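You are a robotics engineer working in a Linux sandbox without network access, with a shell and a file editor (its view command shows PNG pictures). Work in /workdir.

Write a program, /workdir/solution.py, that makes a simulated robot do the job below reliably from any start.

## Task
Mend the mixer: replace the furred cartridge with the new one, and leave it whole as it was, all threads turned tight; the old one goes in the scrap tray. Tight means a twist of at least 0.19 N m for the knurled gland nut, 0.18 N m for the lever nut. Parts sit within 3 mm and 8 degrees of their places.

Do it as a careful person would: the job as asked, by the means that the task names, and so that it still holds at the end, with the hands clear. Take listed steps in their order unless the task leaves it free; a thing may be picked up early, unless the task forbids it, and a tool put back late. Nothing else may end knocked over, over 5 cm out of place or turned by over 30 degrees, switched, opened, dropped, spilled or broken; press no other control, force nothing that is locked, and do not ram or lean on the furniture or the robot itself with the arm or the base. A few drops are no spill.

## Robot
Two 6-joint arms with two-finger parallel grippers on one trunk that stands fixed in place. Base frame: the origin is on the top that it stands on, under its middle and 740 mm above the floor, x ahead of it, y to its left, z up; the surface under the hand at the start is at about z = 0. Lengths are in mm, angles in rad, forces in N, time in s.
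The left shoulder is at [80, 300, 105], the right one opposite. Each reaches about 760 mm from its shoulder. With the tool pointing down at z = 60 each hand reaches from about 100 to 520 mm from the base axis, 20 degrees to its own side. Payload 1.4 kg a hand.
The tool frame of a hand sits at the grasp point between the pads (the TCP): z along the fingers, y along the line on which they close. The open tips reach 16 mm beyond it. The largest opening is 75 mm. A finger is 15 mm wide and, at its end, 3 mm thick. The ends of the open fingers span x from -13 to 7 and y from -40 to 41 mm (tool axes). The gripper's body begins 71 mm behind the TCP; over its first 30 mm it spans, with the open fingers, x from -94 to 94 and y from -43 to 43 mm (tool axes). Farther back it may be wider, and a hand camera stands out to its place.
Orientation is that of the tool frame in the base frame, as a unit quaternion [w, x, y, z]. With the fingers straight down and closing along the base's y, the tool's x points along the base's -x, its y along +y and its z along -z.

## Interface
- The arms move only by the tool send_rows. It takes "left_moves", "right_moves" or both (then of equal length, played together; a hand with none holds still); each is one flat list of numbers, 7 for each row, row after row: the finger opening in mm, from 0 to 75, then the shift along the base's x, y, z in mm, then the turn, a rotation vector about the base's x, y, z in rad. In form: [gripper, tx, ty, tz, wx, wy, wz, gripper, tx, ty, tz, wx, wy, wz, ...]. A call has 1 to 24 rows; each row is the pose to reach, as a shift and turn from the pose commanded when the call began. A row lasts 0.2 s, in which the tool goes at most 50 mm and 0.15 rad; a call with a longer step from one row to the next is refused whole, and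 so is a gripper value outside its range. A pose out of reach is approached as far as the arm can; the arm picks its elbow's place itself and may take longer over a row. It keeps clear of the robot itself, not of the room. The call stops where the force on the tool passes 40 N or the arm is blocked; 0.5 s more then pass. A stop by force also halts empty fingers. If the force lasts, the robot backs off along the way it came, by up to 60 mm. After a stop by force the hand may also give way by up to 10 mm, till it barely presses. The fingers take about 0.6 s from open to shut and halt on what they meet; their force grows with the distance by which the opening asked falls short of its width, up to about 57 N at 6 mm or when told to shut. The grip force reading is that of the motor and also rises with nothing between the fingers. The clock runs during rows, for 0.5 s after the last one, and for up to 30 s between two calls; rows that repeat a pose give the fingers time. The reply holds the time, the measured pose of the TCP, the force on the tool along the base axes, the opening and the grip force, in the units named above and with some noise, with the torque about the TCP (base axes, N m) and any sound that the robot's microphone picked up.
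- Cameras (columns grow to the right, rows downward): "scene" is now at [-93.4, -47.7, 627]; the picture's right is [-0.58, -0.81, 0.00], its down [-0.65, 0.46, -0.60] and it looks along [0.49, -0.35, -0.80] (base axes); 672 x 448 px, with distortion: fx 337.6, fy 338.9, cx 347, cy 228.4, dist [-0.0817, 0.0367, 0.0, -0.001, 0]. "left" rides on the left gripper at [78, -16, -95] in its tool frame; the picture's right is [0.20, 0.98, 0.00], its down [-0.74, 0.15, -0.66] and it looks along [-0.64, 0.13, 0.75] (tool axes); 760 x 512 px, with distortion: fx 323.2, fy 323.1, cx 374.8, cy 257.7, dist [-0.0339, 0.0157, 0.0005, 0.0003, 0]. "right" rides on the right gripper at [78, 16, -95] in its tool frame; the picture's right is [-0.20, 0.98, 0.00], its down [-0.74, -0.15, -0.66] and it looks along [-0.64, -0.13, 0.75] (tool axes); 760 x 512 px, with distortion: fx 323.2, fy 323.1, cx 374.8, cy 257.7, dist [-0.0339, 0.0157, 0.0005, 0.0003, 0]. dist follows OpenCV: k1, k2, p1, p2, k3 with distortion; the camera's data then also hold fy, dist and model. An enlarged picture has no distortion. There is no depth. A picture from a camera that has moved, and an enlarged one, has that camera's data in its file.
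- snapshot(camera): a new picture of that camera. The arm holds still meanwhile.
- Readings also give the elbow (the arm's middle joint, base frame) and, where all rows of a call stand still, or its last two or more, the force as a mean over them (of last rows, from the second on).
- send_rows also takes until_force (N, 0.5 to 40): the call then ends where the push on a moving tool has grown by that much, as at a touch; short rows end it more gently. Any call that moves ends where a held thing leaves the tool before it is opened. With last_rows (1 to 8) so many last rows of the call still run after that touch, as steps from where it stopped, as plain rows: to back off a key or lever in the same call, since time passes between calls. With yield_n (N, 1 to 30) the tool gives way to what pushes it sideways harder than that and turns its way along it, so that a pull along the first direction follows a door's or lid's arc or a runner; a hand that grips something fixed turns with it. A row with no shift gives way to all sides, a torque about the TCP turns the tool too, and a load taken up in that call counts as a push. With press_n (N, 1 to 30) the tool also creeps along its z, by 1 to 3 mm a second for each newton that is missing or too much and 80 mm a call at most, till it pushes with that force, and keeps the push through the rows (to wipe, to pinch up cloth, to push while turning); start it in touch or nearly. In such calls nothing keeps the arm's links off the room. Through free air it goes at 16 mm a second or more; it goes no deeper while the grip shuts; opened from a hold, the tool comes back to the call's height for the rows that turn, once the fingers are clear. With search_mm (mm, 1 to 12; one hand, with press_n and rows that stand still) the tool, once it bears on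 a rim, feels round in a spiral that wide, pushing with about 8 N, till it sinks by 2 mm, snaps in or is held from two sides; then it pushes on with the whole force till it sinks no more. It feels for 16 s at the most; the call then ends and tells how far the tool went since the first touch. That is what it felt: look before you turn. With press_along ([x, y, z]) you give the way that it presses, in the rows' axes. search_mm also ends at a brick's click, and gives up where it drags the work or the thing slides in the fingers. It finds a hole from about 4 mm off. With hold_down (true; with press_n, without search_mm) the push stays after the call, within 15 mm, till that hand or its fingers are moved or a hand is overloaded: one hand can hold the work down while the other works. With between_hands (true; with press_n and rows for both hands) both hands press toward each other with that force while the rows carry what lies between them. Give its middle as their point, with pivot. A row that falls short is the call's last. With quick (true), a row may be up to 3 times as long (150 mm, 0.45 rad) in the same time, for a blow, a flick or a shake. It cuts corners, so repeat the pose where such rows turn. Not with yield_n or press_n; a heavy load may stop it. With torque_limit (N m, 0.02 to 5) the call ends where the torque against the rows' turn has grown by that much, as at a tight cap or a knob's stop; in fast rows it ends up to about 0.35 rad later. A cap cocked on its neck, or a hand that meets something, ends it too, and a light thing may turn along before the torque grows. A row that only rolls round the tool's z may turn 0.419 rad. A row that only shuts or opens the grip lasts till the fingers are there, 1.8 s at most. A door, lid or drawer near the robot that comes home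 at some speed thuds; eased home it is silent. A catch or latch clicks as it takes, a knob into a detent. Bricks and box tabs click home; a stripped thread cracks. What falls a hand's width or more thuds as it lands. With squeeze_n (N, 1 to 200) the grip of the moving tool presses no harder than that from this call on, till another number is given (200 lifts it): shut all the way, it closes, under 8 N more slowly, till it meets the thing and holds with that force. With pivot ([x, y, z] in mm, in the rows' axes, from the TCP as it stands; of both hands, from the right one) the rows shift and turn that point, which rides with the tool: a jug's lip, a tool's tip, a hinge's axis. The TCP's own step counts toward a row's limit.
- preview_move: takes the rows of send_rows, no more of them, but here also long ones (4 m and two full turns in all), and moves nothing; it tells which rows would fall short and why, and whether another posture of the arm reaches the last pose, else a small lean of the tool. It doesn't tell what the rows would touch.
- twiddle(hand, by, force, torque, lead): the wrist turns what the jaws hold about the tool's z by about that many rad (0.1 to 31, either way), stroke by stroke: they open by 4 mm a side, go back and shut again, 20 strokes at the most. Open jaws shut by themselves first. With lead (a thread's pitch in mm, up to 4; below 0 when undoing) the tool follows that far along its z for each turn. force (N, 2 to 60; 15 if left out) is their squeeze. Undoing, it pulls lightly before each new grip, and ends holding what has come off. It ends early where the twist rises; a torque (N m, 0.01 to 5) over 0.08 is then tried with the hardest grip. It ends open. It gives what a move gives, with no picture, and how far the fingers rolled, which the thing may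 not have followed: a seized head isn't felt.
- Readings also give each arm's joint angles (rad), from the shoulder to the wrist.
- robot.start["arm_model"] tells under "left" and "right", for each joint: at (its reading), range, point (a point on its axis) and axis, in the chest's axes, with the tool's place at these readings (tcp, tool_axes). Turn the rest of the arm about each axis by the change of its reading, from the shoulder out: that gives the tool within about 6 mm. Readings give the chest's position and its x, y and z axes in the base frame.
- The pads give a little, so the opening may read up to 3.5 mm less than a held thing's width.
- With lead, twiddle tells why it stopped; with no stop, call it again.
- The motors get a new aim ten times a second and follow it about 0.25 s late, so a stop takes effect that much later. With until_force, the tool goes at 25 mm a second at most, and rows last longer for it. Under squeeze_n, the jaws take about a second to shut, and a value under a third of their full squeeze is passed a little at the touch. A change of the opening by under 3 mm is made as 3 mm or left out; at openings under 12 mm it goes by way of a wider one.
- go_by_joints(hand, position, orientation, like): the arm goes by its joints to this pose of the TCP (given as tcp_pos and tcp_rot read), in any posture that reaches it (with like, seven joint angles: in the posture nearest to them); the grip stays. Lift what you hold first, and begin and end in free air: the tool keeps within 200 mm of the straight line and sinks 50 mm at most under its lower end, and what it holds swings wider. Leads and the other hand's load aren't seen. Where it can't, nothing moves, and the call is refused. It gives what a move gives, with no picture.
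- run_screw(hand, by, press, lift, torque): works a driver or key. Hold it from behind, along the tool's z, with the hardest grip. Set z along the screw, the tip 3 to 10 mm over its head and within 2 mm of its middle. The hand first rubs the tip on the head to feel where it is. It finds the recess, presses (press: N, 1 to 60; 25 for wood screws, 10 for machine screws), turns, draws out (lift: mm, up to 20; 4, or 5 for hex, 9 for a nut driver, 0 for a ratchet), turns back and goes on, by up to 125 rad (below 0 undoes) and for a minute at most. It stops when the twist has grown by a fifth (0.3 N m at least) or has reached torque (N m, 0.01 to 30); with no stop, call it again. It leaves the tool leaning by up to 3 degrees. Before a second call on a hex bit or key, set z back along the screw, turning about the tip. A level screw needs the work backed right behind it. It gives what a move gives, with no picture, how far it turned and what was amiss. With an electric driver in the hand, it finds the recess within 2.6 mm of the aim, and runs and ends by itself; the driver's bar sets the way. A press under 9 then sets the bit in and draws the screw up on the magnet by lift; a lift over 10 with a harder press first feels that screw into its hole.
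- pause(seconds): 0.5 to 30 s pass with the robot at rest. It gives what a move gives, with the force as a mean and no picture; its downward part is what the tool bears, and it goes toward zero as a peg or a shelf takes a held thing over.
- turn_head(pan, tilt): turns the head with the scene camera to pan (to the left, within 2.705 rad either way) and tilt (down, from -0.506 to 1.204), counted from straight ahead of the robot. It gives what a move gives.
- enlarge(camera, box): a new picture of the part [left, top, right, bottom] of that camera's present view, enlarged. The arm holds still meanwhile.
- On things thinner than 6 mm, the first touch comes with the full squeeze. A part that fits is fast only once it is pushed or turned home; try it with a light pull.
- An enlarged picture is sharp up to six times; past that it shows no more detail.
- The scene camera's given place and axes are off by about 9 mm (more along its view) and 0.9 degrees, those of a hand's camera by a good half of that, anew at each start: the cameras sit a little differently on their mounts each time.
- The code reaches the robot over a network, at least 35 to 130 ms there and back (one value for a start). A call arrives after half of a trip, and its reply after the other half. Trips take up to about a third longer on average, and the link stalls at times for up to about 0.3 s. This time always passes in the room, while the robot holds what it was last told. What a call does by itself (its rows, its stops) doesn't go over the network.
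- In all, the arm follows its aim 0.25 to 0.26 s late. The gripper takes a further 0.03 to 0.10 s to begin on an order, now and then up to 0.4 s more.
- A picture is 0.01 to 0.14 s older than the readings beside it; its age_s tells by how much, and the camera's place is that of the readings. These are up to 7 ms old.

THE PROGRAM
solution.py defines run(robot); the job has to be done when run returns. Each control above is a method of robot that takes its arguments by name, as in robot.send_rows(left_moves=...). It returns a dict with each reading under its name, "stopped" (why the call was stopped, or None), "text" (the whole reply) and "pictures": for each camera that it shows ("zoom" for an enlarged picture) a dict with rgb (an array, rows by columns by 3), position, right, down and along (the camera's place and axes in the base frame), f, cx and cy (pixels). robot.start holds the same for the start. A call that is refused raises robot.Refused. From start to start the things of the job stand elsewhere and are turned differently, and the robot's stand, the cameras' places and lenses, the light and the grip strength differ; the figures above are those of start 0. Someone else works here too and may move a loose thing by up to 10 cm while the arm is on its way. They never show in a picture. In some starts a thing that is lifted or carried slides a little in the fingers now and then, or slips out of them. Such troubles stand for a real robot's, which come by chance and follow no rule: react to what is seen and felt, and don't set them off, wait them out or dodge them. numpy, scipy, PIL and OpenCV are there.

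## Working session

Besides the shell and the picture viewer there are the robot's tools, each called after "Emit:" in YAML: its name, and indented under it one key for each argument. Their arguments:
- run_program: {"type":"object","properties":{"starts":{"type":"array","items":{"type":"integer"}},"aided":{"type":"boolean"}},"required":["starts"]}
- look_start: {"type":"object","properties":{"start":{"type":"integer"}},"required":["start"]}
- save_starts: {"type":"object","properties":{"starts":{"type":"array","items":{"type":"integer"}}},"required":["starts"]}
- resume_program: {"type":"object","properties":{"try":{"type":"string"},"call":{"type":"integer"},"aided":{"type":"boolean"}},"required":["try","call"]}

Start 0 reads:
clock: 0.0
left_tcp_pos: [396.7, 294.0, 117.7]
left_tcp_rot: [-0.003, -0.002, 1.0, -0.005]
left_force: [0.1, 0.2, 0.0]
left_wrist_torque: [0.03, 0.01, -0.04]
left_gripper_width: 75.0
left_gripper_force: 0.0
left_joint angles: [0.01, 0.431, 0.0, 1.328, 1.388, 1.56, 0.014]
left_elbow: [189.9, 298.8, 345.1]
right_tcp_pos: [397.4, -294.1, 125.0]
right_tcp_rot: [-0.006, 0.002, 1.0, 0.007]
right_force: [-0.1, 0.2, 0.5]
right_wrist_torque: [0.0, -0.02, 0.02]
right_gripper_width: 75.0
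right_gripper_force: 0.0
right_joint angles: [0.009, 0.442, 0.0, 1.285, 1.426, 1.557, 0.014]
right_elbow: [193.1, -299.0, 344.1]
chest position: [0.0, -0.1, 104.9]
chest axes: [[1.0, 0.0, 0.0], [0.0, 1.0, 0.0], [0.0, 0.0, 1.0]]
head pan, tilt: [-0.621, 0.923]
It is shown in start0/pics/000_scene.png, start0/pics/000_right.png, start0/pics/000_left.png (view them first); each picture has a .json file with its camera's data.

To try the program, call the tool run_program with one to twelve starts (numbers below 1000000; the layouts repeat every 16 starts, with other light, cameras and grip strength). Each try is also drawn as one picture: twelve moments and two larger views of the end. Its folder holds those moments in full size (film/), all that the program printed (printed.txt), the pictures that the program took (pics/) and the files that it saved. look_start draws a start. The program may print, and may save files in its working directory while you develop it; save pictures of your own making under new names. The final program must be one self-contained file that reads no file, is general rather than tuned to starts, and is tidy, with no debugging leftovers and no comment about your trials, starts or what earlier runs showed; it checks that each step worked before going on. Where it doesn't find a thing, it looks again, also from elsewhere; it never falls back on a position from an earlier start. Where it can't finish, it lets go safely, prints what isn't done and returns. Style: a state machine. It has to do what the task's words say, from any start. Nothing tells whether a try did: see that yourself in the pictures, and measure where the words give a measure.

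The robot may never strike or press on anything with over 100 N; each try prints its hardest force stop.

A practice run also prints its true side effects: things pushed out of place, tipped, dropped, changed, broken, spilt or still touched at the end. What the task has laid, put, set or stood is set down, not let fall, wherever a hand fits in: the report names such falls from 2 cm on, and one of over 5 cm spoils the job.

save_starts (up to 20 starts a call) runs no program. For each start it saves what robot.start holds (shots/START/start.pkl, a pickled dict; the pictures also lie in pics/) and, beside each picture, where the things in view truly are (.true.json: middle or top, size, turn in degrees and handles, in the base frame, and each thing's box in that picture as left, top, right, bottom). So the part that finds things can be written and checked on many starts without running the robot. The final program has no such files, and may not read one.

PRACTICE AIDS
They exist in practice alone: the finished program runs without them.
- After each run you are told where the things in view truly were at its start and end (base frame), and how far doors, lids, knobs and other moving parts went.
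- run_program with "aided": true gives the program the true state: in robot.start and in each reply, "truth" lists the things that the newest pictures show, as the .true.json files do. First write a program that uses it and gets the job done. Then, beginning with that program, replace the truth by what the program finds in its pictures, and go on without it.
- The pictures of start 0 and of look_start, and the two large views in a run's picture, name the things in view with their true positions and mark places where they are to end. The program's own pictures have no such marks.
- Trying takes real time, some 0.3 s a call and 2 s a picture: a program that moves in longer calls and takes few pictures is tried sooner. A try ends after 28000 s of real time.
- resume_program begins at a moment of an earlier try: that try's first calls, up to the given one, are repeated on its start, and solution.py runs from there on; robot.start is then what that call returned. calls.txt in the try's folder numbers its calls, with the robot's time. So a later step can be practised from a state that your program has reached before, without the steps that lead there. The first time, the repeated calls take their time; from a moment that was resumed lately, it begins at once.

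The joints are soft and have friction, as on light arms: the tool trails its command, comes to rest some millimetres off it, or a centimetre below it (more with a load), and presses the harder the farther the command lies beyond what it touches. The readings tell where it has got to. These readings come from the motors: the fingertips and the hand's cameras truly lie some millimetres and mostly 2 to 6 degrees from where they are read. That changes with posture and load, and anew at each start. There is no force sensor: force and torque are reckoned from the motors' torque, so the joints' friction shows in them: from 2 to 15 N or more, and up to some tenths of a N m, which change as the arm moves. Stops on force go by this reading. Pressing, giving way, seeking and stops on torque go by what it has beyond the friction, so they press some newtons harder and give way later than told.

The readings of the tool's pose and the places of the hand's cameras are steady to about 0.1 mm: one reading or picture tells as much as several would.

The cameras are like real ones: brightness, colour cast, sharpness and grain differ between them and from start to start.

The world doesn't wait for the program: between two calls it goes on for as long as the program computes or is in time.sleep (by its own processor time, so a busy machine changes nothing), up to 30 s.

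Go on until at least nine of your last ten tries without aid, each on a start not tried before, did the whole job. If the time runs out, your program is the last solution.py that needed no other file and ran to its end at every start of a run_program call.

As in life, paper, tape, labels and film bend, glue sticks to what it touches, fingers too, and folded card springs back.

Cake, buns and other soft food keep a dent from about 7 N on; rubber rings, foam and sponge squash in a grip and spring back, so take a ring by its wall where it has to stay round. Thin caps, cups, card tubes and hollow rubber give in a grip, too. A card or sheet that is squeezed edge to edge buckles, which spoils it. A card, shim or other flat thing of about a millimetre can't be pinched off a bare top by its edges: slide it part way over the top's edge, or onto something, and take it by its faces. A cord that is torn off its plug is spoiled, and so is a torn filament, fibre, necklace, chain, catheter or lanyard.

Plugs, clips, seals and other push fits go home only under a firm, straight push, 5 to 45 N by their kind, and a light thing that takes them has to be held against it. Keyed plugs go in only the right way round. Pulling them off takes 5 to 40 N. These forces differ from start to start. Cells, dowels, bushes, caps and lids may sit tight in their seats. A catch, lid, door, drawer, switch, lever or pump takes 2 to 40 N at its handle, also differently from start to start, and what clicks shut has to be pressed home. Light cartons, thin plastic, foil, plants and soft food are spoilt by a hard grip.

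```bash
cd /workdir; ls -laR . | head -50; cat start0/pics/*.json; nproc; python3 -c "import cv2, scipy, numpy; print(cv2.__version__, scipy.__version__, numpy.__version__)"
```

```text
.:
total 16
drwxr-xr-x  4 agent agent 4096 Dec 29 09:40 .
drwxr-xr-x 22 root  root  4096 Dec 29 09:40 ..
drwxr-xr-x  2 agent agent 4096 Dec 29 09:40 pics
drwxr-xr-x  3 agent agent 4096 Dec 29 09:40 start0

./pics:
total 8
drwxr-xr-x 2 agent agent 4096 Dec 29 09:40 .
drwxr-xr-x 4 agent agent 4096 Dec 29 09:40 ..

./start0:
total 12
drwxr-xr-x 3 agent agent 4096 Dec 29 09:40 .
drwxr-xr-x 4 agent agent 4096 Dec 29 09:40 ..
drwxr-xr-x 2 agent agent 4096 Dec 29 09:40 pics

./start0/pics:
total 1336
drwxr-xr-x 2 agent agent   4096 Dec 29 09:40 .
drwxr-xr-x 3 agent agent   4096 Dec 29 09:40 ..
-rw-r--r-- 1 agent agent    272 Jan  1  1970 000_left.json
-rw-r--r-- 1 agent agent 551321 Jan  1  1970 000_left.png
-rw-r--r-- 1 agent agent    274 Jan  1  1970 000_right.json
-rw-r--r-- 1 agent agent 394096 Jan  1  1970 000_right.png
-rw-r--r-- 1 agent agent    270 Jan  1  1970 000_scene.json
-rw-r--r-- 1 agent agent 393416 Jan  1  1970 000_scene.png
{"position": [320.2, 277.7, 213.3], "right": [-0.207, 0.9783, -0.0107], "down": [0.7416, 0.164, 0.6504], "along": [0.6381, 0.1268, -0.7595], "f": 323.2, "cx": 374.8, "cy": 257.7, "fy": 323.1, "dist": [-0.0339, 0.0157, 0.0005, 0.0003, 0], "model": "radial", "age_s": 0.034}{"position": [320.7, -278.6, 221.3], "right": [0.2075, 0.9782, 0.0085], "down": [0.7456, -0.1638, 0.646], "along": [0.6333, -0.1277, -0.7632], "f": 323.2, "cx": 374.8, "cy": 257.7, "fy": 323.1, "dist": [-0.0339, 0.0157, 0.0005, 0.0003, 0], "model": "radial", "age_s": 0.038}{"position": [-93.4, -47.7, 627.0], "right": [-0.5825, -0.8129, 0.0], "down": [-0.6484, 0.4647, -0.603], "along": [0.4902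, -0.3512, -0.7977], "f": 337.6, "cx": 347.0, "cy": 228.4, "fy": 338.9, "dist": [-0.0817, 0.0367, 0.0, -0.001, 0], "model": "radial", "age_s": 0.021}2
4.12.0 1.16.1 2.3.5
```

View /workdir/start0/pics/000_scene.png

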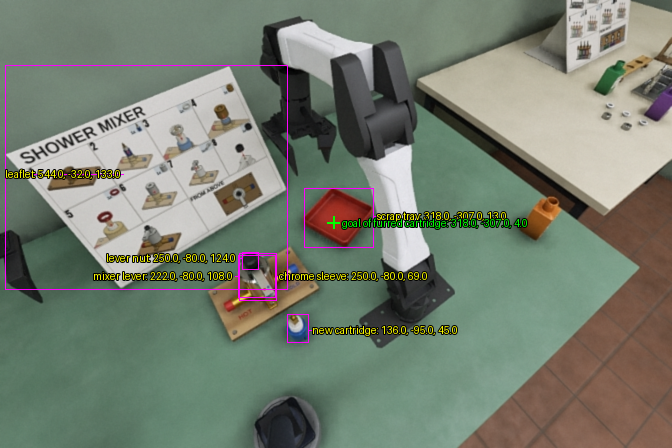

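View /workdir/start0/pics/000_right.png

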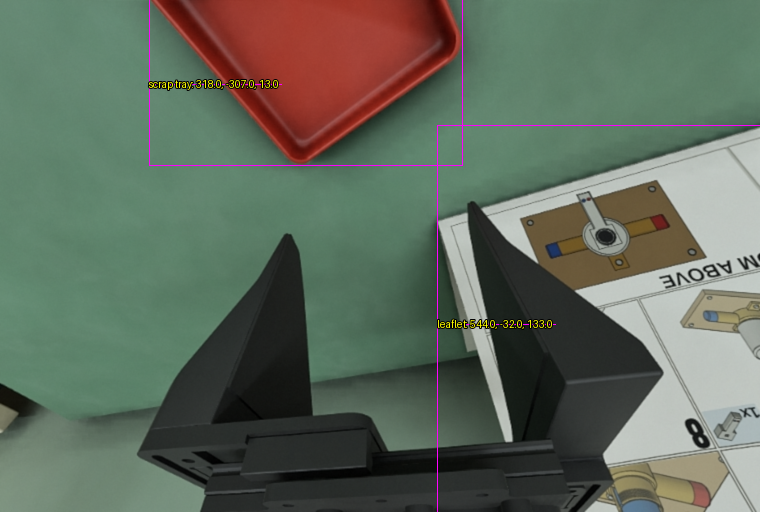

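View /workdir/start0/pics/000_left.png

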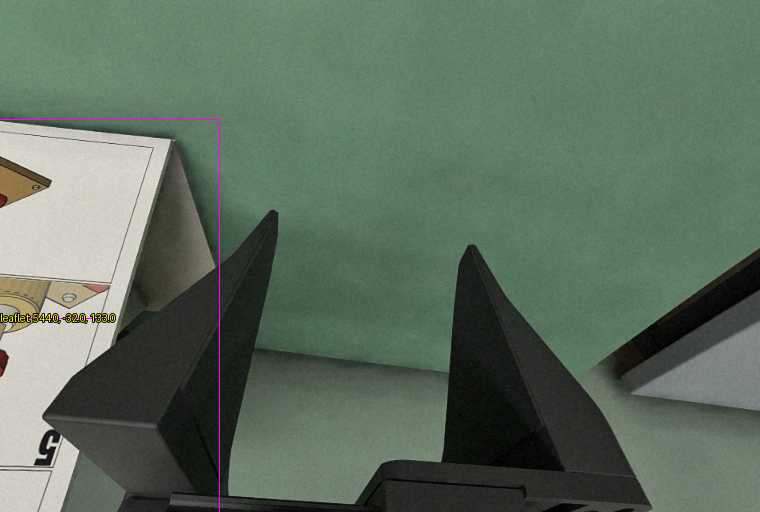

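Emit:
save_starts:
  starts: [0,1,2,3,4,5,6,7,8,9,10,11,12,13,14,15]

```text
shots/0: start.pkl, pics/000_scene.true.json, pics/000_right.true.json, pics/000_left.true.json
shots/1: start.pkl, pics/000_scene.true.json, pics/000_right.true.json, pics/000_left.true.json
shots/2: start.pkl, pics/000_scene.true.json, pics/000_right.true.json, pics/000_left.true.json
shots/3: start.pkl, pics/000_scene.true.json, pics/000_right.true.json, pics/000_left.true.json
shots/4: start.pkl, pics/000_scene.true.json, pics/000_right.true.json, pics/000_left.true.json
shots/5: start.pkl, pics/000_scene.true.json, pics/000_right.true.json, pics/000_left.true.json
shots/6: start.pkl, pics/000_scene.true.json, pics/000_right.true.json, pics/000_left.true.json
shots/7: start.pkl, pics/000_scene.true.json, pics/000_right.true.json, pics/000_left.true.json
shots/8: start.pkl, pics/000_scene.true.json, pics/000_right.true.json, pics/000_left.true.json
shots/9: start.pkl, pics/000_scene.true.json, pics/000_right.true.json, pics/000_left.true.json
shots/10: start.pkl, pics/000_scene.true.json, pics/000_right.true.json, pics/000_left.true.json
shots/11: start.pkl, pics/000_scene.true.json, pics/000_right.true.json, pics/000_left.true.json
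shots/12: start.pkl, pics/000_scene.true.json, pics/000_right.true.json, pics/000_left.true.json
shots/13: start.pkl, pics/000_scene.true.json, pics/000_right.true.json, pics/000_left.true.json
shots/14: start.pkl, pics/000_scene.true.json, pics/000_right.true.json, pics/000_left.true.json
shots/15: start.pkl, pics/000_scene.true.json, pics/000_right.true.json, pics/000_left.true.json
```

```bash
cd /workdir; cat > solution.py <<'EOF'
import numpy as np
def run(robot):
    s = robot.start
    for k,v in s.items():
        if k not in ('pictures',): print(k, v)
    for box in ([0,60,300,290],[0,110,150,220],[100,70,260,200],[50,180,190,290],[170,130,300,240],[200,235,330,350],[230,240,300,310],[275,305,320,350]):
        r = robot.enlarge(camera='scene', box=box)
        print(r['text'])
        print({k:(v if k!='rgb' else v.shape) for k,v in r['pictures']['zoom'].items()})
EOF
```

```text
(no output)
```

Emit:
run_program:
  starts: [0]
  aided: true

```text
start 0: the program ran to its end; ended at 1 s after 8 calls; force stops 0; side effects: none; picture: runs/002_start0/film.png
truly, at the start (base frame, mm): new cartridge middle [136.0, -95.0, 45.0], turned -165.0 degrees; chrome sleeve middle [250.0, -80.0, 69.0], turned -90.0 degrees; mixer lever middle [222.0, -80.0, 108.0], turned -90.0 degrees; lever nut middle [250.0, -80.0, 124.0], turned -90.0 degrees; scrap tray top [318.0, -307.0, 4.0], turned 112.0 degrees; scrap tray middle [318.0, -307.0, 13.0], turned 112.0 degrees; leaflet middle [544.0, -32.0, 133.0], turned -84.0 degrees
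truly, at the end (base frame, mm): new cartridge middle [136.0, -95.0, 45.0], turned -165.0 degrees; chrome sleeve middle [250.0, -80.0, 69.0], turned -90.0 degrees; mixer lever middle [222.0, -80.0, 108.0], turned -90.0 degrees; lever nut middle [250.0, -80.0, 124.0], turned -90.0 degrees; scrap tray top [318.0, -307.0, 4.0], turned 112.0 degrees; scrap tray middle [318.0, -307.0, 13.0], turned 112.0 degrees; leaflet middle [544.0, -32.0, 133.0], turned -84.0 degrees
 'tool_axes': [[-0.9999, 0.0044, 0.0118], [0.0045, 0.9999, 0.0132], [-0.0117, 0.0133, -0.9998]]}}
1.88 times; it has an f, cx and cy of its own
{'position': array([-93.4, -47.7, 627. ]), 'right': array([-0.5825, -0.8129,  0.    ]), 'down': array([-0.6484,  0.4647, -0.603 ]), 'along': array([ 0.4902, -0.3512, -0.7977]), 'f': 633.3, 'cx': 683.3, 'cy': 327.7, 'age_s': 0.021, 'rgb': (448, 672, 3)}
3.91 times; it has an f, cx and cy of its own
{'position': array([-93.4, -47.7, 627. ]), 'right': array([-0.5825, -0.8129,  0.    ]), 'down': array([-0.6484,  0.4647, -0.603 ]), 'along': array([ 0.4902, -0.3512, -0.7977]), 'f': 1320.7, 'cx': 1425.3, 'cy': 481.5, 'age_s': 0.025, 'rgb': (448, 672, 3)}
3.29 times; it has an f, cx and cy of its own
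{'position': array([-93.4, -47.7, 627. ]), 'right': array([-0.5825, -0.8129,  0.    ]), 'down': array([-0.6484,  0.4647, -0.603 ]), 'along': array([ 0.4902, -0.3512, -0.7977]), 'f': 1111.8, 'cx': 903.3, 'cy': 541.6, 'age_s': 0.042, 'rgb': (448, 672, 3)}
3.92 times; it has an f, cx and cy of its own
{'position': array([-93.4, -47.7, 627. ]), 'right': array([-0.5825, -0.8129,  0.    ]), 'down': array([-0.6484,  0.4647, -0.603 ]), 'along': array([ 0.4902, -0.3512, -0.7977]), 'f': 1322.7, 'cx': 1254.5, 'cy': 197.0, 'age_s': 0.027, 'rgb': (448, 672, 3)}
3.99 times; it has an f, cx and cy of its own
{'position': array([-93.4, -47.7, 627. ]), 'right': array([-0.5825, -0.8129,  0.    ]), 'down': array([-0.6484,  0.4647, -0.603 ]), 'along': array([ 0.4902, -0.3512, -0.7977]), 'f': 1347.3, 'cx': 791.5, 'cy': 400.8, 'age_s': 0.044, 'rgb': (448, 672, 3)}
3.82 times; it has an f, cx and cy of its own
{'position': array([-93.4, -47.7, 627. ]), 'right': array([-0.5825, -0.8129,  0.    ]), 'down': array([-0.6484,  0.4647, -0.603 ]), 'along': array([ 0.4902, -0.3512, -0.7977]), 'f': 1289.4, 'cx': 655.2, 'cy': -25.3, 'age_s': 0.048, 'rgb': (448, 672, 3)}
6.33 times; it has an f, cx and cy of its own
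{'position': array([-93.4, -47.7, 627. ]), 'right': array([-0.5825, -0.8129,  0.    ]), 'down': array([-0.6484,  0.4647, -0.603 ]), 'along': array([ 0.4902, -0.3512, -0.7977]), 'f': 2136.5, 'cx': 859.7, 'cy': -73.1, 'age_s': 0.042, 'rgb': (448, 672, 3)}
9.71 times; it has an f, cx and cy of its own
{'position': array([-93.4, -47.7, 627. ]), 'right': array([-0.5825, -0.8129,  0.    ]), 'down': array([-0.6484,  0.4647, -0.603 ]), 'along': array([ 0.4902, -0.3512, -0.7977]), 'f': 3277.0, 'cx': 820.9, 'cy': -743.7, 'age_s': 0.036, 'rgb': (448, 672, 3)}
```

```bash
cd /workdir; ls -R runs | head -60; cat runs/002_start0/printed.txt | head -60; cat runs/002_start0/calls.txt; cat shots/0/pics/000_scene.true.json
```

```text
runs:
002_start0

runs/002_start0:
calls.txt
film
film.png
pics
printed.txt
solution.py

runs/002_start0/film:
00_0s.png
01_0s.png
02_0s.png
03_0s.png
04_0s.png
05_0s.png
06_1s.png
07_1s.png
08_1s.png
09_1s.png
10_1s.png
11_1s.png

runs/002_start0/pics:
000_left.json
000_left.png
000_right.json
000_right.png
000_scene.json
000_scene.png
001_zoom.json
001_zoom.png
002_zoom.json
002_zoom.png
003_zoom.json
003_zoom.png
004_zoom.json
004_zoom.png
005_zoom.json
005_zoom.png
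006_zoom.json
006_zoom.png
007_zoom.json
007_zoom.png
008_zoom.json
008_zoom.png
stopped None
text clock: 0.0
left_tcp_pos: [396.7, 294.0, 117.7]
left_tcp_rot: [-0.003, -0.002, 1.0, -0.005]
left_force: [0.1, 0.2, 0.0]
left_wrist_torque: [0.03, 0.01, -0.04]
left_gripper_width: 75.0
left_gripper_force: 0.0
left_joint angles: [0.01, 0.431, 0.0, 1.328, 1.388, 1.56, 0.014]
left_elbow: [189.9, 298.8, 345.1]
right_tcp_pos: [397.4, -294.1, 125.0]
right_tcp_rot: [-0.006, 0.002, 1.0, 0.007]
right_force: [-0.1, 0.2, 0.5]
right_wrist_torque: [0.0, -0.02, 0.02]
right_gripper_width: 75.0
right_gripper_force: 0.0
right_joint angles: [0.009, 0.442, 0.0, 1.285, 1.426, 1.557, 0.014]
right_elbow: [193.1, -299.0, 344.1]
chest position: [0.0, -0.1, 104.9]
chest axes: [[1.0, 0.0, 0.0], [0.0, 1.0, 0.0], [0.0, 0.0, 1.0]]
head pan, tilt: [-0.621, 0.923]
clock 0.0
left_tcp_pos [396.7, 294.0, 117.7]
left_tcp_rot [-0.003, -0.002, 1.0, -0.005]
left_force [0.1, 0.2, 0.0]
left_wrist_torque [0.03, 0.01, -0.04]
left_gripper_width 75.0
left_gripper_force 0.0
left_joint angles [0.01, 0.431, 0.0, 1.328, 1.388, 1.56, 0.014]
left_elbow [189.9, 298.8, 345.1]
right_tcp_pos [397.4, -294.1, 125.0]
right_tcp_rot [-0.006, 0.002, 1.0, 0.007]
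right_force [-0.1, 0.2, 0.5]
right_wrist_torque [0.0, -0.02, 0.02]
right_gripper_width 75.0
right_gripper_force 0.0
right_joint angles [0.009, 0.442, 0.0, 1.285, 1.426, 1.557, 0.014]
right_elbow [193.1, -299.0, 344.1]
chest position [0.0, -0.1, 104.9]
chest axes [[1.0, 0.0, 0.0], [0.0, 1.0, 0.0], [0.0, 0.0, 1.0]]
head pan, tilt [-0.621, 0.923]
truth [{'name': 'new cartridge', 'centre': [136.0, -95.0, 45.0], 'size': [40.0, 35.0, 89.0], 'yaw': -165.0, 'tilt': 0, 'foot_top_z': [0.0, 89.0]}, {'name': 'chrome sleeve', 'centre': [250.0, -80.0, 69.0], 'size': [57.0, 57.0, 58.0], 'yaw': -90.0, 'tilt': 0, 'foot_top_z': [40.0, 98.0]}, {'name': 'mixer lever', 'centre': [222.0, -80.0, 108.0], 'size': [30.0, 87.0, 17.0], 'yaw': -90.0, 'tilt': 0, 'foot_top_z': [100.0, 117.0]}, {'name': 'lever nut', 'centre': [250.0, -80.0, 124.0], 'size': [26.0, 26.0, 16.0], 'yaw': -90.0, 'tilt': 0, 'foot_top_z': [116.0, 132.0]}, {'name': 'scrap tray', 'top': [318.0, -307.0, 4.0], 'size': [110.0, 110.0], 'yaw': 112.0}, {'name': 'scrap tray', 'centre': [318.0, -307.0, 13.0], 'size': [120.0, 120.0, 25.0], 'yaw': 112.0, 'tilt': 0, 'foot_top_z': [0.0, 25.0]}, {'name': 'leaflet', 'centre': [544.0, -32.0, 133.0], 'size': [420.0, 193.0, 265.0], 'yaw': -84.0, 'tilt': 0, 'foot_top_z': [0.0, 265.0]}]
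arm_model {'left': {'at': [0.01082, 0.43092, 0.00017, 1.32889, 1.38719, 1.5605, 0.01466], 'range': [[-2.58309, 3.01942], [-1.53589, 2.05949], [0.0, 0.0], [0.03491, 3.05433], [-1.53589, 1.53589], [0.03491, 3.10669], [-2.05949, 2.05949]], 'point': [[60.0, 300.0, -40.9], [80.0, 299.8, 0.0], [80.0, 299.8, 0.0], [190.3, 298.6, 239.9], [442.2, 295.8, 252.8], [481.3, 295.4, 178.5], [441.6, 295.5, 143.5]], 'axis': [[0.0, 0.0, -1.0], [0.0108, 0.9999, 0.0], [0.0, 0.0, 0.0], [0.0108, 0.9999, 0.0], [0.0108, 0.9999, 0.0], [0.9999, -0.0108, -0.0055], [0.0056, 0.0103, 0.9999]], 'slides': [False, False, False, False, False, False, False], 'tcp': [396.8, 294.0, 12.7], 'tool_axes': [[-1.0, -0.0039, 0.0057], [-0.0039, 0.9999, -0.0102], [-0.0056, -0.0103, -0.9999]]}, 'right': {'at': [0.00908, 0.44209, 0.0, 1.28474, 1.42628, 1.55736, 0.01344], 'range': [[-2.58309, 3.01942], [-1.53589, 2.05949], [0.0, 0.0], [0.03491, 3.05433], [-1.53589, 1.53589], [0.03491, 3.10669], [-2.05949, 2.05949]], 'point': [[60.0, -300.0, -40.9], [80.0, -299.8, 0.0], [80.0, -299.8, 0.0], [192.9, -298.8, 238.7], [444.3, -296.5, 259.8], [482.9, -296.1, 185.4], [443.0, -296.0, 150.5]], 'axis': [[0.0, 0.0, 1.0], [-0.0091, 1.0, 0.0], [0.0, 0.0, 0.0], [-0.0091, 1.0, 0.0], [-0.0091, 1.0, 0.0], [-0.9999, -0.0091, 0.0116], [-0.0117, 0.0133, -0.9998]], 'slides': [False, False, False, False, False, False, False], 'tcp': [397.5, -294.1, 20.1], 'tool_axes': [[-0.9999, 0.0044, 0.0118], [0.0045, 0.9999, 0.0132], [-0.0117, 0.0133, -0.9998]]}}
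1.88 times; it has an f, cx and cy of its own
{'position': array([-93.4, -47.7, 627. ]), 'right': array([-0.5825, -0.8129,  0.    ]), 'down': array([-0.6484,  0.4647, -0.603 ]), 'along': array([ 0.4902, -0.3512, -0.7977]), 'f': 633.3, 'cx': 683.3, 'cy': 327.7, 'age_s': 0.021, 'rgb': (448, 672, 3)}
3.91 times; it has an f, cx and cy of its own
{'position': array([-93.4, -47.7, 627. ]), 'right': array([-0.5825, -0.8129,  0.    ]), 'down': array([-0.6484,  0.4647, -0.603 ]), 'along': array([ 0.4902, -0.3512, -0.7977]), 'f': 1320.7, 'cx': 1425.3, 'cy': 481.5, 'age_s': 0.025, 'rgb': (448, 672, 3)}
3.29 times; it has an f, cx and cy of its own
{'position': array([-93.4, -47.7, 627. ]), 'right': array([-0.5825, -0.8129,  0.    ]), 'down': array([-0.6484,  0.4647, -0.603 ]), 'along': array([ 0.4902, -0.3512, -0.7977]), 'f': 1111.8, 'cx': 903.3, 'cy': 541.6, 'age_s': 0.042, 'rgb': (448, 672, 3)}
3.92 times; it has an f, cx and cy of its own
{'position': array([-93.4, -47.7, 627. ]), 'right': array([-0.5825, -0.8129,  0.    ]), 'down': array([-0.6484,  0.4647, -0.603 ]), 'along': array([ 0.4902, -0.3512, -0.7977]), 'f': 1322.7, 'cx': 1254.5, 'cy': 197.0, 'age_s': 0.027, 'rgb': (448, 672, 3)}
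3.99 times; it has an f, cx and cy of its own
{'position': array([-93.4, -47.7, 627. ]), 'right': array([-0.5825, -0.8129,  0.    ]), 'down': array([-0.6484,  0.4647, -0.603 ]), 'along': array([ 0.4902, -0.3512, -0.7977]), 'f': 1347.3, 'cx': 791.5, 'cy': 400.8, 'age_s': 0.044, 'rgb': (448, 672, 3)}
3.82 times; it has an f, cx and cy of its own
{'position': array([-93.4, -47.7, 627. ]), 'right': array([-0.5825, -0.8129,  0.    ]), 'down': array([-0.6484,  0.4647, -0.603 ]), 'along': array([ 0.4902, -0.3512, -0.7977]), 'f': 1289.4, 'cx': 655.2, 'cy': -25.3, 'age_s': 0.048, 'rgb': (448, 672, 3)}
6.33 times; it has an f, cx and cy of its own
{'position': array([-93.4, -47.7, 627. ]), 'right': array([-0.5825, -0.8129,  0.    ]), 'down': array([-0.6484,  0.4647, -0.603 ]), 'along': array([ 0.4902, -0.3512, -0.7977]), 'f': 2136.5, 'cx': 859.7, 'cy': -73.1, 'age_s': 0.042, 'rgb': (448, 672, 3)}
9.71 times; it has an f, cx and cy of its own
{'position': array([-93.4, -47.7, 627. ]), 'right': array([-0.5825, -0.8129,  0.    ]), 'down': array([-0.6484,  0.4647, -0.603 ]), 'along': array([ 0.4902, -0.3512, -0.7977]), 'f': 3277.0, 'cx': 820.9, 'cy': -743.7, 'age_s': 0.036, 'rgb': (448, 672, 3)}
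1 0.1 s enlarge
2 0.3 s enlarge
3 0.4 s enlarge
4 0.6 s enlarge
5 0.7 s enlarge
6 0.9 s enlarge
7 1.1 s enlarge
8 1.2 s enlarge
{"time_s": 0.0, "things": [{"name": "new cartridge", "centre": [136.0, -95.0, 45.0], "size": [40.0, 35.0, 89.0], "yaw": -165.0, "tilt": 0, "foot_top_z": [0.0, 89.0], "box": [287, 314, 308, 342]}, {"name": "chrome sleeve", "centre": [250.0, -80.0, 69.0], "size": [57.0, 57.0, 58.0], "yaw": -90.0, "tilt": 0, "foot_top_z": [40.0, 98.0], "box": [238, 255, 275, 297]}, {"name": "mixer lever", "centre": [222.0, -80.0, 108.0], "size": [30.0, 87.0, 17.0], "yaw": -90.0, "tilt": 0, "foot_top_z": [100.0, 117.0], "box": [239, 253, 276, 300]}, {"name": "lever nut", "centre": [250.0, -80.0, 124.0], "size": [26.0, 26.0, 16.0], "yaw": -90.0, "tilt": 0, "foot_top_z": [116.0, 132.0], "box": [242, 252, 258, 269]}, {"name": "scrap tray", "top": [318.0, -307.0, 4.0], "size": [110.0, 110.0], "yaw": 112.0}, {"name": "scrap tray", "centre": [318.0, -307.0, 13.0], "size": [120.0, 120.0, 25.0], "yaw": 112.0, "tilt": 0, "foot_top_z": [0.0, 25.0], "box": [304, 188, 373, 247]}, {"name": "leaflet", "centre": [544.0, -32.0, 133.0], "size": [420.0, 193.0, 265.0], "yaw": -84.0, "tilt": 0, "foot_top_z": [0.0, 265.0], "box": [5, 65, 287, 289]}]}
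```

View /workdir/runs/002_start0/pics/001_zoom.png

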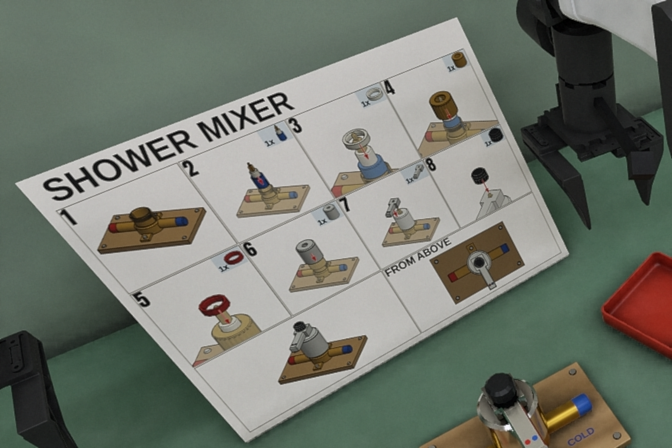

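View /workdir/runs/002_start0/pics/003_zoom.png

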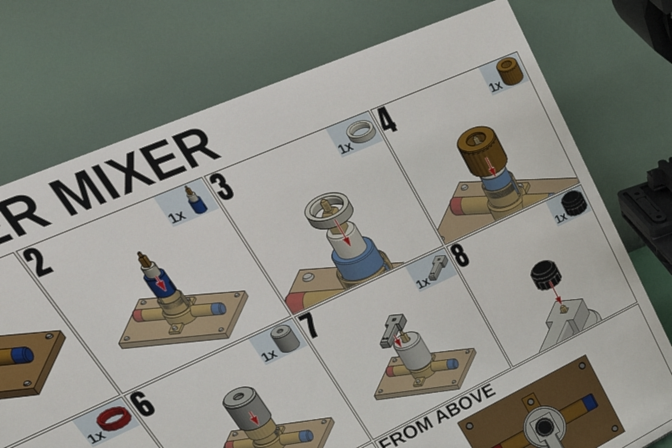

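View /workdir/runs/002_start0/pics/004_zoom.png

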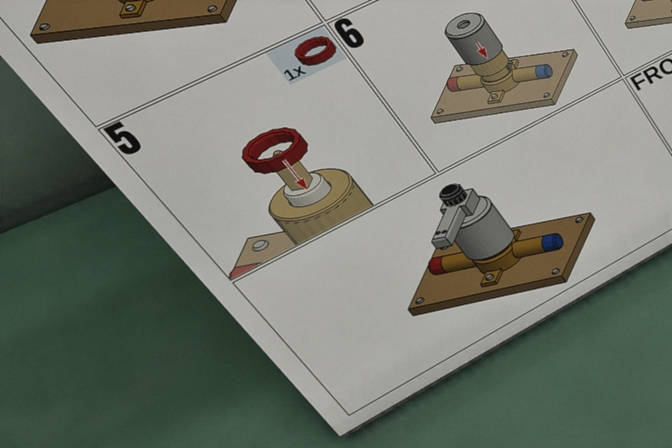

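View /workdir/runs/002_start0/pics/006_zoom.png

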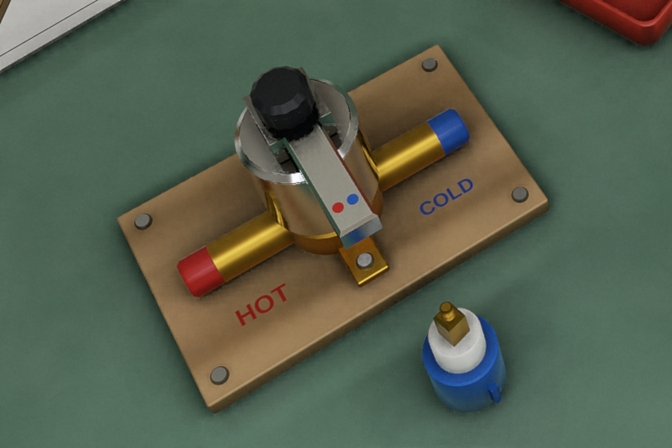

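View /workdir/runs/002_start0/film.png

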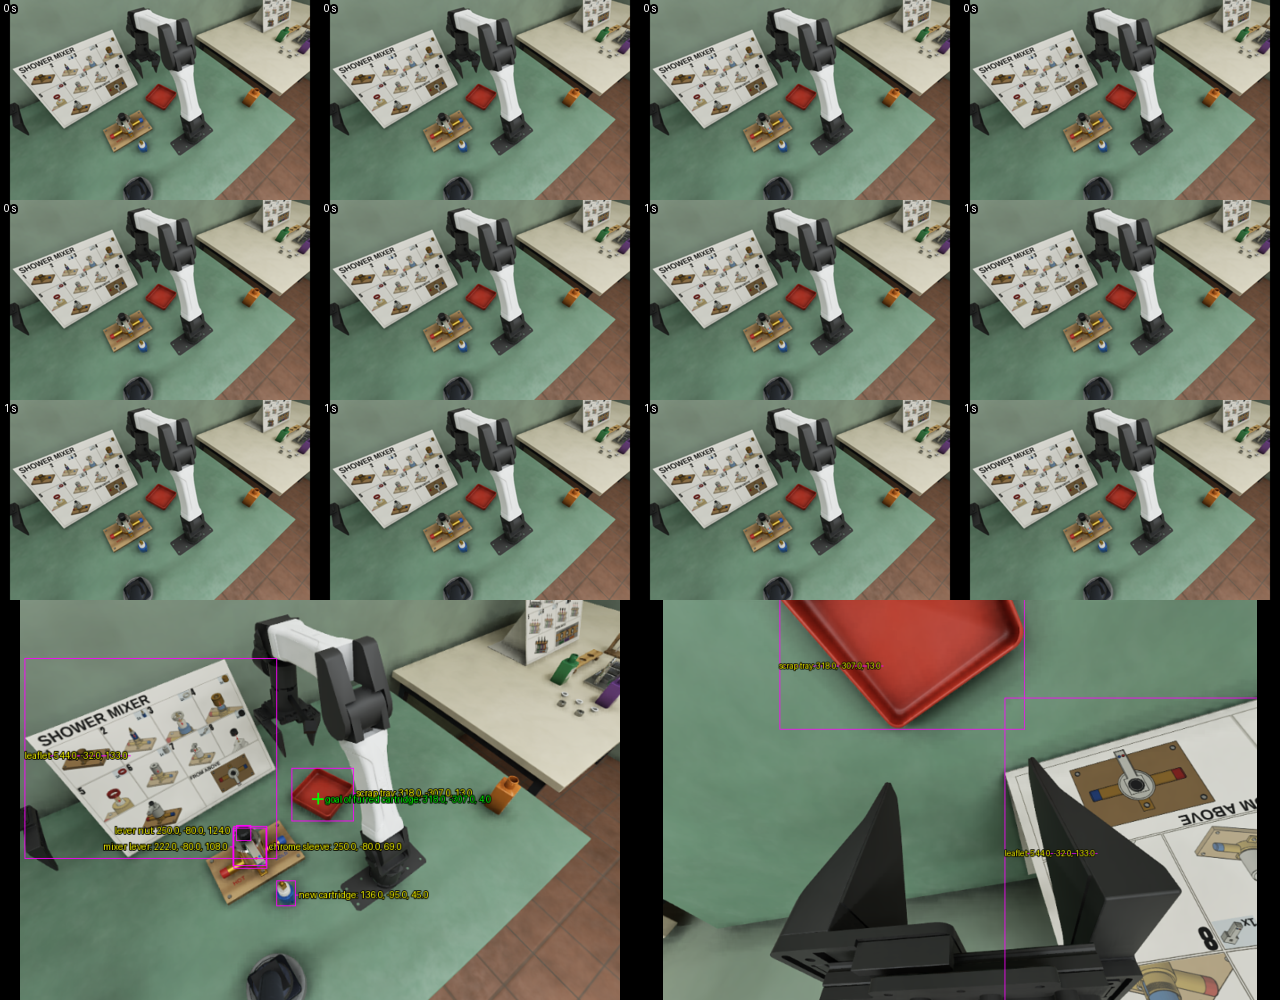

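```bash
cd /workdir; python3 - <<'EOF'
import json,pickle,cv2,numpy as np
ims=[]
for i in range(16):
    t=json.load(open(f'shots/{i}/pics/000_scene.true.json'))
    s=pickle.load(open(f'shots/{i}/start.pkl','rb'))
    print(i, s['head pan, tilt'], s['left_tcp_pos'], s['right_tcp_pos'], s['chest position'], s['pictures']['scene']['position'], s['pictures']['scene']['f'],s['pictures']['right']['f'])
    for th in t['things']:
        print('    ',th['name'],th.get('centre',th.get('top')),th['size'],th['yaw'],th.get('foot_top_z'))
    ims.append(cv2.imread(f'shots/{i}/pics/000_scene.png'))
for k in range(4):
    m=np.vstack([np.hstack(ims[4*k:4*k+2]),np.hstack(ims[4*k+2:4*k+4])])
    cv2.imwrite(f'pics/m{k}.png',m)
EOF
```

```text
0 [-0.621, 0.923] [396.7, 294.0, 117.7] [397.4, -294.1, 125.0] [0.0, -0.1, 104.9] [-93.4 -47.7 627. ] 337.6 323.2
     new cartridge [136.0, -95.0, 45.0] [40.0, 35.0, 89.0] -165.0 [0.0, 89.0]
     chrome sleeve [250.0, -80.0, 69.0] [57.0, 57.0, 58.0] -90.0 [40.0, 98.0]
     mixer lever [222.0, -80.0, 108.0] [30.0, 87.0, 17.0] -90.0 [100.0, 117.0]
     lever nut [250.0, -80.0, 124.0] [26.0, 26.0, 16.0] -90.0 [116.0, 132.0]
     scrap tray [318.0, -307.0, 4.0] [110.0, 110.0] 112.0 None
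     scrap tray [318.0, -307.0, 13.0] [120.0, 120.0, 25.0] 112.0 [0.0, 25.0]
     leaflet [544.0, -32.0, 133.0] [420.0, 193.0, 265.0] -84.0 [0.0, 265.0]
1 [0.031, 1.025] [397.2, 293.1, 117.2] [398.2, -294.5, 124.6] [-0.1, -0.1, 104.9] [-85.3   2.4 619.1] 301.9 323.2
     new cartridge [270.0, -25.0, 45.0] [40.0, 35.0, 89.0] 147.0 [0.0, 89.0]
     chrome sleeve [350.0, 120.0, 69.0] [57.0, 57.0, 58.0] -90.0 [40.0, 98.0]
     mixer lever [322.0, 120.0, 108.0] [30.0, 87.0, 17.0] -90.0 [100.0, 117.0]
     lever nut [350.0, 120.0, 124.0] [26.0, 26.0, 16.0] -90.0 [116.0, 132.0]
     scrap tray [330.0, -190.0, 4.0] [110.0, 110.0] -90.0 None
     scrap tray [330.0, -190.0, 13.0] [120.0, 120.0, 25.0] -90.0 [0.0, 25.0]
     leaflet [647.0, 132.0, 133.0] [420.0, 193.0, 265.0] -84.0 [0.0, 265.0]
     body wash bottle [135.0, -460.0, 52.0] [46.0, 46.0, 104.0] -81.0 [0.0, 104.0]
2 [-0.098, 0.84] [500.0, 296.4, 185.1] [398.1, -293.4, 133.8] [0.0, -0.0, 105.0] [-73.1  -8.6 634.2] 270.3 323.2
     new cartridge [475.0, -62.0, 45.0] [40.0, 35.0, 89.0] -152.0 [0.0, 89.0]
     chrome sleeve [198.0, 85.0, 69.0] [57.0, 57.0, 58.0] -45.0 [40.0, 98.0]
     mixer lever [178.0, 65.0, 108.0] [30.0, 87.0, 17.0] -45.0 [100.0, 117.0]
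     lever nut [198.0, 85.0, 124.0] [26.0, 26.0, 16.0] -45.0 [116.0, 132.0]
     scrap tray [403.0, -148.0, 4.0] [110.0, 110.0] -45.0 None
     scrap tray [403.0, -148.0, 13.0] [120.0, 120.0, 25.0] -45.0 [0.0, 25.0]
     body wash bottle [456.0, -477.0, 52.0] [46.0, 46.0, 104.0] -36.0 [0.0, 104.0]
     leaflet [320.0, 329.0, 133.0] [420.0, 193.0, 265.0] -55.0 [0.0, 265.0]
3 [-0.127, 0.806] [397.9, 292.9, 117.5] [398.7, -293.7, 124.6] [-0.1, 0.1, 104.9] [-71.6 -11.4 637. ] 303.0 323.2
     new cartridge [460.0, -189.0, 45.0] [40.0, 35.0, 89.0] -152.0 [0.0, 89.0]
     chrome sleeve [300.0, -130.0, 69.0] [57.0, 57.0, 58.0] -90.0 [40.0, 98.0]
     mixer lever [272.0, -130.0, 108.0] [30.0, 87.0, 17.0] -90.0 [100.0, 117.0]
     lever nut [300.0, -130.0, 124.0] [26.0, 26.0, 16.0] -90.0 [116.0, 132.0]
     scrap tray [376.0, -364.0, 4.0] [110.0, 110.0] 61.0 None
     scrap tray [376.0, -364.0, 13.0] [120.0, 120.0, 25.0] 61.0 [0.0, 25.0]
     leaflet [616.0, -116.0, 133.0] [420.0, 193.0, 265.0] -91.0 [0.0, 265.0]
4 [-0.37, 0.794] [397.7, 293.8, 117.2] [397.3, -293.8, 124.9] [0.0, 0.2, 105.1] [-76.1 -32.5 638.3] 293.1 323.2
     new cartridge [358.0, -217.0, 45.0] [40.0, 35.0, 89.0] 134.0 [0.0, 89.0]
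     chrome sleeve [250.0, -180.0, 69.0] [57.0, 57.0, 58.0] -90.0 [40.0, 98.0]
     mixer lever [222.0, -180.0, 108.0] [30.0, 87.0, 17.0] -90.0 [100.0, 117.0]
     lever nut [250.0, -180.0, 124.0] [26.0, 26.0, 16.0] -90.0 [116.0, 132.0]
     leaflet [546.0, -182.0, 133.0] [420.0, 193.0, 265.0] -93.0 [0.0, 265.0]
     scrap tray [230.0, -490.0, 13.0] [120.0, 120.0, 25.0] -90.0 [0.0, 25.0]
5 [-0.127, 1.002] [298.5, 243.2, 126.8] [398.3, -293.6, 124.9] [0.0, 0.0, 105.1] [-84.2  -9.7 620.9] 312.8 323.2
     new cartridge [311.0, 151.0, 45.0] [40.0, 35.0, 89.0] 117.0 [0.0, 89.0]
     chrome sleeve [198.0, 85.0, 69.0] [57.0, 57.0, 58.0] -45.0 [40.0, 98.0]
     mixer lever [178.0, 65.0, 108.0] [30.0, 87.0, 17.0] -45.0 [100.0, 117.0]
     lever nut [198.0, 85.0, 124.0] [26.0, 26.0, 16.0] -45.0 [116.0, 132.0]
     scrap tray [373.0, -47.0, 4.0] [110.0, 110.0] -21.0 None
     leaflet [317.0, 373.0, 133.0] [420.0, 193.0, 265.0] -40.0 [0.0, 265.0]
     body wash bottle [456.0, -477.0, 52.0] [46.0, 46.0, 104.0] -36.0 [0.0, 104.0]
     scrap tray [373.0, -47.0, 13.0] [120.0, 120.0, 25.0] -21.0 [0.0, 25.0]
6 [-0.293, 1.012] [397.3, 294.1, 117.4] [398.1, -294.2, 125.0] [-0.0, 0.1, 105.0] [-87.5 -21.8 620.2] 360.1 323.2
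     new cartridge [236.0, 4.0, 45.0] [40.0, 35.0, 89.0] 140.0 [0.0, 89.0]
     chrome sleeve [350.0, 120.0, 69.0] [57.0, 57.0, 58.0] -90.0 [40.0, 98.0]
     mixer lever [322.0, 120.0, 108.0] [30.0, 87.0, 17.0] -90.0 [100.0, 117.0]
     lever nut [350.0, 120.0, 124.0] [26.0, 26.0, 16.0] -90.0 [116.0, 132.0]
     scrap tray [330.0, -190.0, 4.0] [110.0, 110.0] -90.0 None
     scrap tray [330.0, -190.0, 13.0] [120.0, 120.0, 25.0] -90.0 [0.0, 25.0]
     body wash bottle [135.0, -460.0, 52.0] [46.0, 46.0, 104.0] -81.0 [0.0, 104.0]
     leaflet [606.0, 35.0, 133.0] [420.0, 193.0, 265.0] -78.0 [0.0, 265.0]
7 [-0.276, 0.74] [398.3, 294.3, 113.6] [398.7, -294.0, 124.2] [0.2, 0.1, 105.1] [-70.7 -25.2 643.1] 280.7 323.2
     new cartridge [347.0, -49.0, 45.0] [40.0, 35.0, 89.0] 117.0 [0.0, 89.0]
     chrome sleeve [350.0, 120.0, 69.0] [57.0, 57.0, 58.0] -90.0 [40.0, 98.0]
     mixer lever [322.0, 120.0, 108.0] [30.0, 87.0, 17.0] -90.0 [100.0, 117.0]
     lever nut [350.0, 120.0, 124.0] [26.0, 26.0, 16.0] -90.0 [116.0, 132.0]
     scrap tray [330.0, -190.0, 4.0] [110.0, 110.0] -90.0 None
     scrap tray [330.0, -190.0, 13.0] [120.0, 120.0, 25.0] -90.0 [0.0, 25.0]
     body wash bottle [135.0, -460.0, 52.0] [46.0, 46.0, 104.0] -81.0 [0.0, 104.0]
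     leaflet [606.0, -11.0, 133.0] [420.0, 193.0, 265.0] -100.0 [0.0, 265.0]
8 [0.038, 1.058] [299.1, 243.1, 131.3] [397.4, -293.6, 126.0] [-0.0, 0.1, 104.9] [-87.8   2.8 616.7] 271.3 323.2
     new cartridge [115.0, 2.0, 45.0] [40.0, 35.0, 89.0] 21.0 [0.0, 89.0]
     chrome sleeve [198.0, 85.0, 69.0] [57.0, 57.0, 58.0] -45.0 [40.0, 98.0]
     mixer lever [178.0, 65.0, 108.0] [30.0, 87.0, 17.0] -45.0 [100.0, 117.0]
     lever nut [198.0, 85.0, 124.0] [26.0, 26.0, 16.0] -45.0 [116.0, 132.0]
     scrap tray [403.0, -148.0, 4.0] [110.0, 110.0] -45.0 None
     leaflet [339.0, 332.0, 133.0] [420.0, 193.0, 265.0] -33.0 [0.0, 265.0]
     scrap tray [403.0, -148.0, 13.0] [120.0, 120.0, 25.0] -45.0 [0.0, 25.0]
     body wash bottle [456.0, -477.0, 52.0] [46.0, 46.0, 104.0] -36.0 [0.0, 104.0]
9 [-0.232, 1.059] [397.9, 293.8, 117.2] [397.7, -294.2, 124.7] [-0.0, -0.2, 105.0] [-89.8 -16.7 616.6] 374.0 323.2
     new cartridge [189.0, -193.0, 45.0] [40.0, 35.0, 89.0] -153.0 [0.0, 89.0]
     chrome sleeve [300.0, -130.0, 69.0] [57.0, 57.0, 58.0] -90.0 [40.0, 98.0]
     mixer lever [272.0, -130.0, 108.0] [30.0, 87.0, 17.0] -90.0 [100.0, 117.0]
     lever nut [300.0, -130.0, 124.0] [26.0, 26.0, 16.0] -90.0 [116.0, 132.0]
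     scrap tray [412.0, -309.0, 4.0] [110.0, 110.0] 103.0 None
     scrap tray [412.0, -309.0, 13.0] [120.0, 120.0, 25.0] 103.0 [0.0, 25.0]
     leaflet [607.0, -98.0, 133.0] [420.0, 193.0, 265.0] -87.0 [0.0, 265.0]
10 [-0.524, 0.836] [397.3, 294.0, 119.5] [397.4, -293.8, 126.5] [0.1, 0.1, 105.1] [-84.2 -43.7 634.6] 316.9 323.2
     new cartridge [290.0, -265.0, 45.0] [40.0, 35.0, 89.0] 26.0 [0.0, 89.0]
     chrome sleeve [250.0, -130.0, 69.0] [57.0, 57.0, 58.0] -90.0 [40.0, 98.0]
     mixer lever [222.0, -130.0, 108.0] [30.0, 87.0, 17.0] -90.0 [100.0, 117.0]
     lever nut [250.0, -130.0, 124.0] [26.0, 26.0, 16.0] -90.0 [116.0, 132.0]
     scrap tray [230.0, -440.0, 13.0] [120.0, 120.0, 25.0] -90.0 [0.0, 25.0]
     leaflet [532.0, -68.0, 133.0] [420.0, 193.0, 265.0] -98.0 [0.0, 265.0]
11 [-0.136, 1.054] [298.7, 243.5, 133.5] [397.8, -293.8, 125.7] [-0.1, 0.1, 104.9] [-88.3  -9.8 617. ] 277.2 323.2
     new cartridge [344.0, 11.0, 45.0] [40.0, 35.0, 89.0] 168.0 [0.0, 89.0]
     chrome sleeve [198.0, 85.0, 69.0] [57.0, 57.0, 58.0] -45.0 [40.0, 98.0]
     mixer lever [178.0, 65.0, 108.0] [30.0, 87.0, 17.0] -45.0 [100.0, 117.0]
     lever nut [198.0, 85.0, 124.0] [26.0, 26.0, 16.0] -45.0 [116.0, 132.0]
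     scrap tray [403.0, -148.0, 4.0] [110.0, 110.0] -45.0 None
     leaflet [391.0, 330.0, 133.0] [420.0, 193.0, 265.0] -46.0 [0.0, 265.0]
     scrap tray [403.0, -148.0, 13.0] [120.0, 120.0, 25.0] -45.0 [0.0, 25.0]
     body wash bottle [456.0, -477.0, 52.0] [46.0, 46.0, 104.0] -36.0 [0.0, 104.0]
12 [0.017, 1.005] [397.4, 300.9, 120.3] [397.4, -294.0, 125.0] [-0.1, -0.1, 104.9] [-83.9   1.3 620.6] 296.2 323.2
     new cartridge [130.0, -50.0, 45.0] [40.0, 35.0, 89.0] -25.0 [0.0, 89.0]
     chrome sleeve [269.0, 14.0, 69.0] [57.0, 57.0, 58.0] -45.0 [40.0, 98.0]
     mixer lever [249.0, -6.0, 108.0] [30.0, 87.0, 17.0] -45.0 [100.0, 117.0]
     lever nut [269.0, 14.0, 124.0] [26.0, 26.0, 16.0] -45.0 [116.0, 132.0]
     scrap tray [474.0, -219.0, 4.0] [110.0, 110.0] -45.0 None
     scrap tray [474.0, -219.0, 13.0] [120.0, 120.0, 25.0] -45.0 [0.0, 25.0]
     leaflet [484.0, 98.0, 133.0] [420.0, 193.0, 265.0] -39.0 [0.0, 265.0]
     body wash bottle [527.0, -548.0, 52.0] [46.0, 46.0, 104.0] -36.0 [0.0, 104.0]
13 [-0.586, 0.822] [397.4, 293.2, 107.4] [396.9, -294.6, 125.4] [0.1, -0.2, 105.0] [-86.5 -48.9 635.7] 341.0 323.2
     new cartridge [334.0, -344.0, 45.0] [40.0, 35.0, 89.0] -130.0 [0.0, 89.0]
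     chrome sleeve [300.0, -180.0, 69.0] [57.0, 57.0, 58.0] -90.0 [40.0, 98.0]
     mixer lever [272.0, -180.0, 108.0] [30.0, 87.0, 17.0] -90.0 [100.0, 117.0]
     lever nut [300.0, -180.0, 124.0] [26.0, 26.0, 16.0] -90.0 [116.0, 132.0]
     leaflet [547.0, -270.0, 133.0] [420.0, 193.0, 265.0] -103.0 [0.0, 265.0]
     scrap tray [280.0, -490.0, 13.0] [120.0, 120.0, 25.0] -90.0 [0.0, 25.0]
14 [-0.014, 1.038] [306.7, 294.2, 179.0] [398.4, -294.0, 124.8] [0.2, 0.1, 105.1] [-86.3  -0.9 618.1] 349.0 323.2
     new cartridge [266.0, 145.0, 45.0] [40.0, 35.0, 89.0] -172.0 [0.0, 89.0]
     chrome sleeve [198.0, 85.0, 69.0] [57.0, 57.0, 58.0] -45.0 [40.0, 98.0]
     mixer lever [178.0, 65.0, 108.0] [30.0, 87.0, 17.0] -45.0 [100.0, 117.0]
     lever nut [198.0, 85.0, 124.0] [26.0, 26.0, 16.0] -45.0 [116.0, 132.0]
     scrap tray [347.0, -21.0, 4.0] [110.0, 110.0] -41.0 None
     leaflet [356.0, 329.0, 133.0] [420.0, 193.0, 265.0] -47.0 [0.0, 265.0]
     body wash bottle [456.0, -477.0, 52.0] [46.0, 46.0, 104.0] -36.0 [0.0, 104.0]
     scrap tray [347.0, -21.0, 13.0] [120.0, 120.0, 25.0] -41.0 [0.0, 25.0]
15 [-0.269, 0.89] [397.6, 292.9, 117.5] [398.5, -294.1, 124.8] [0.0, 0.1, 105.1] [-78.9 -22.4 630. ] 319.7 323.2
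     new cartridge [354.0, -93.0, 45.0] [40.0, 35.0, 89.0] -167.0 [0.0, 89.0]
     chrome sleeve [250.0, -130.0, 69.0] [57.0, 57.0, 58.0] -90.0 [40.0, 98.0]
     mixer lever [222.0, -130.0, 108.0] [30.0, 87.0, 17.0] -90.0 [100.0, 117.0]
     lever nut [250.0, -130.0, 124.0] [26.0, 26.0, 16.0] -90.0 [116.0, 132.0]
     scrap tray [252.0, -315.0, 4.0] [110.0, 110.0] -161.0 None
     scrap tray [252.0, -315.0, 13.0] [120.0, 120.0, 25.0] -161.0 [0.0, 25.0]
     leaflet [564.0, -130.0, 133.0] [420.0, 193.0, 265.0] -90.0 [0.0, 265.0]
```

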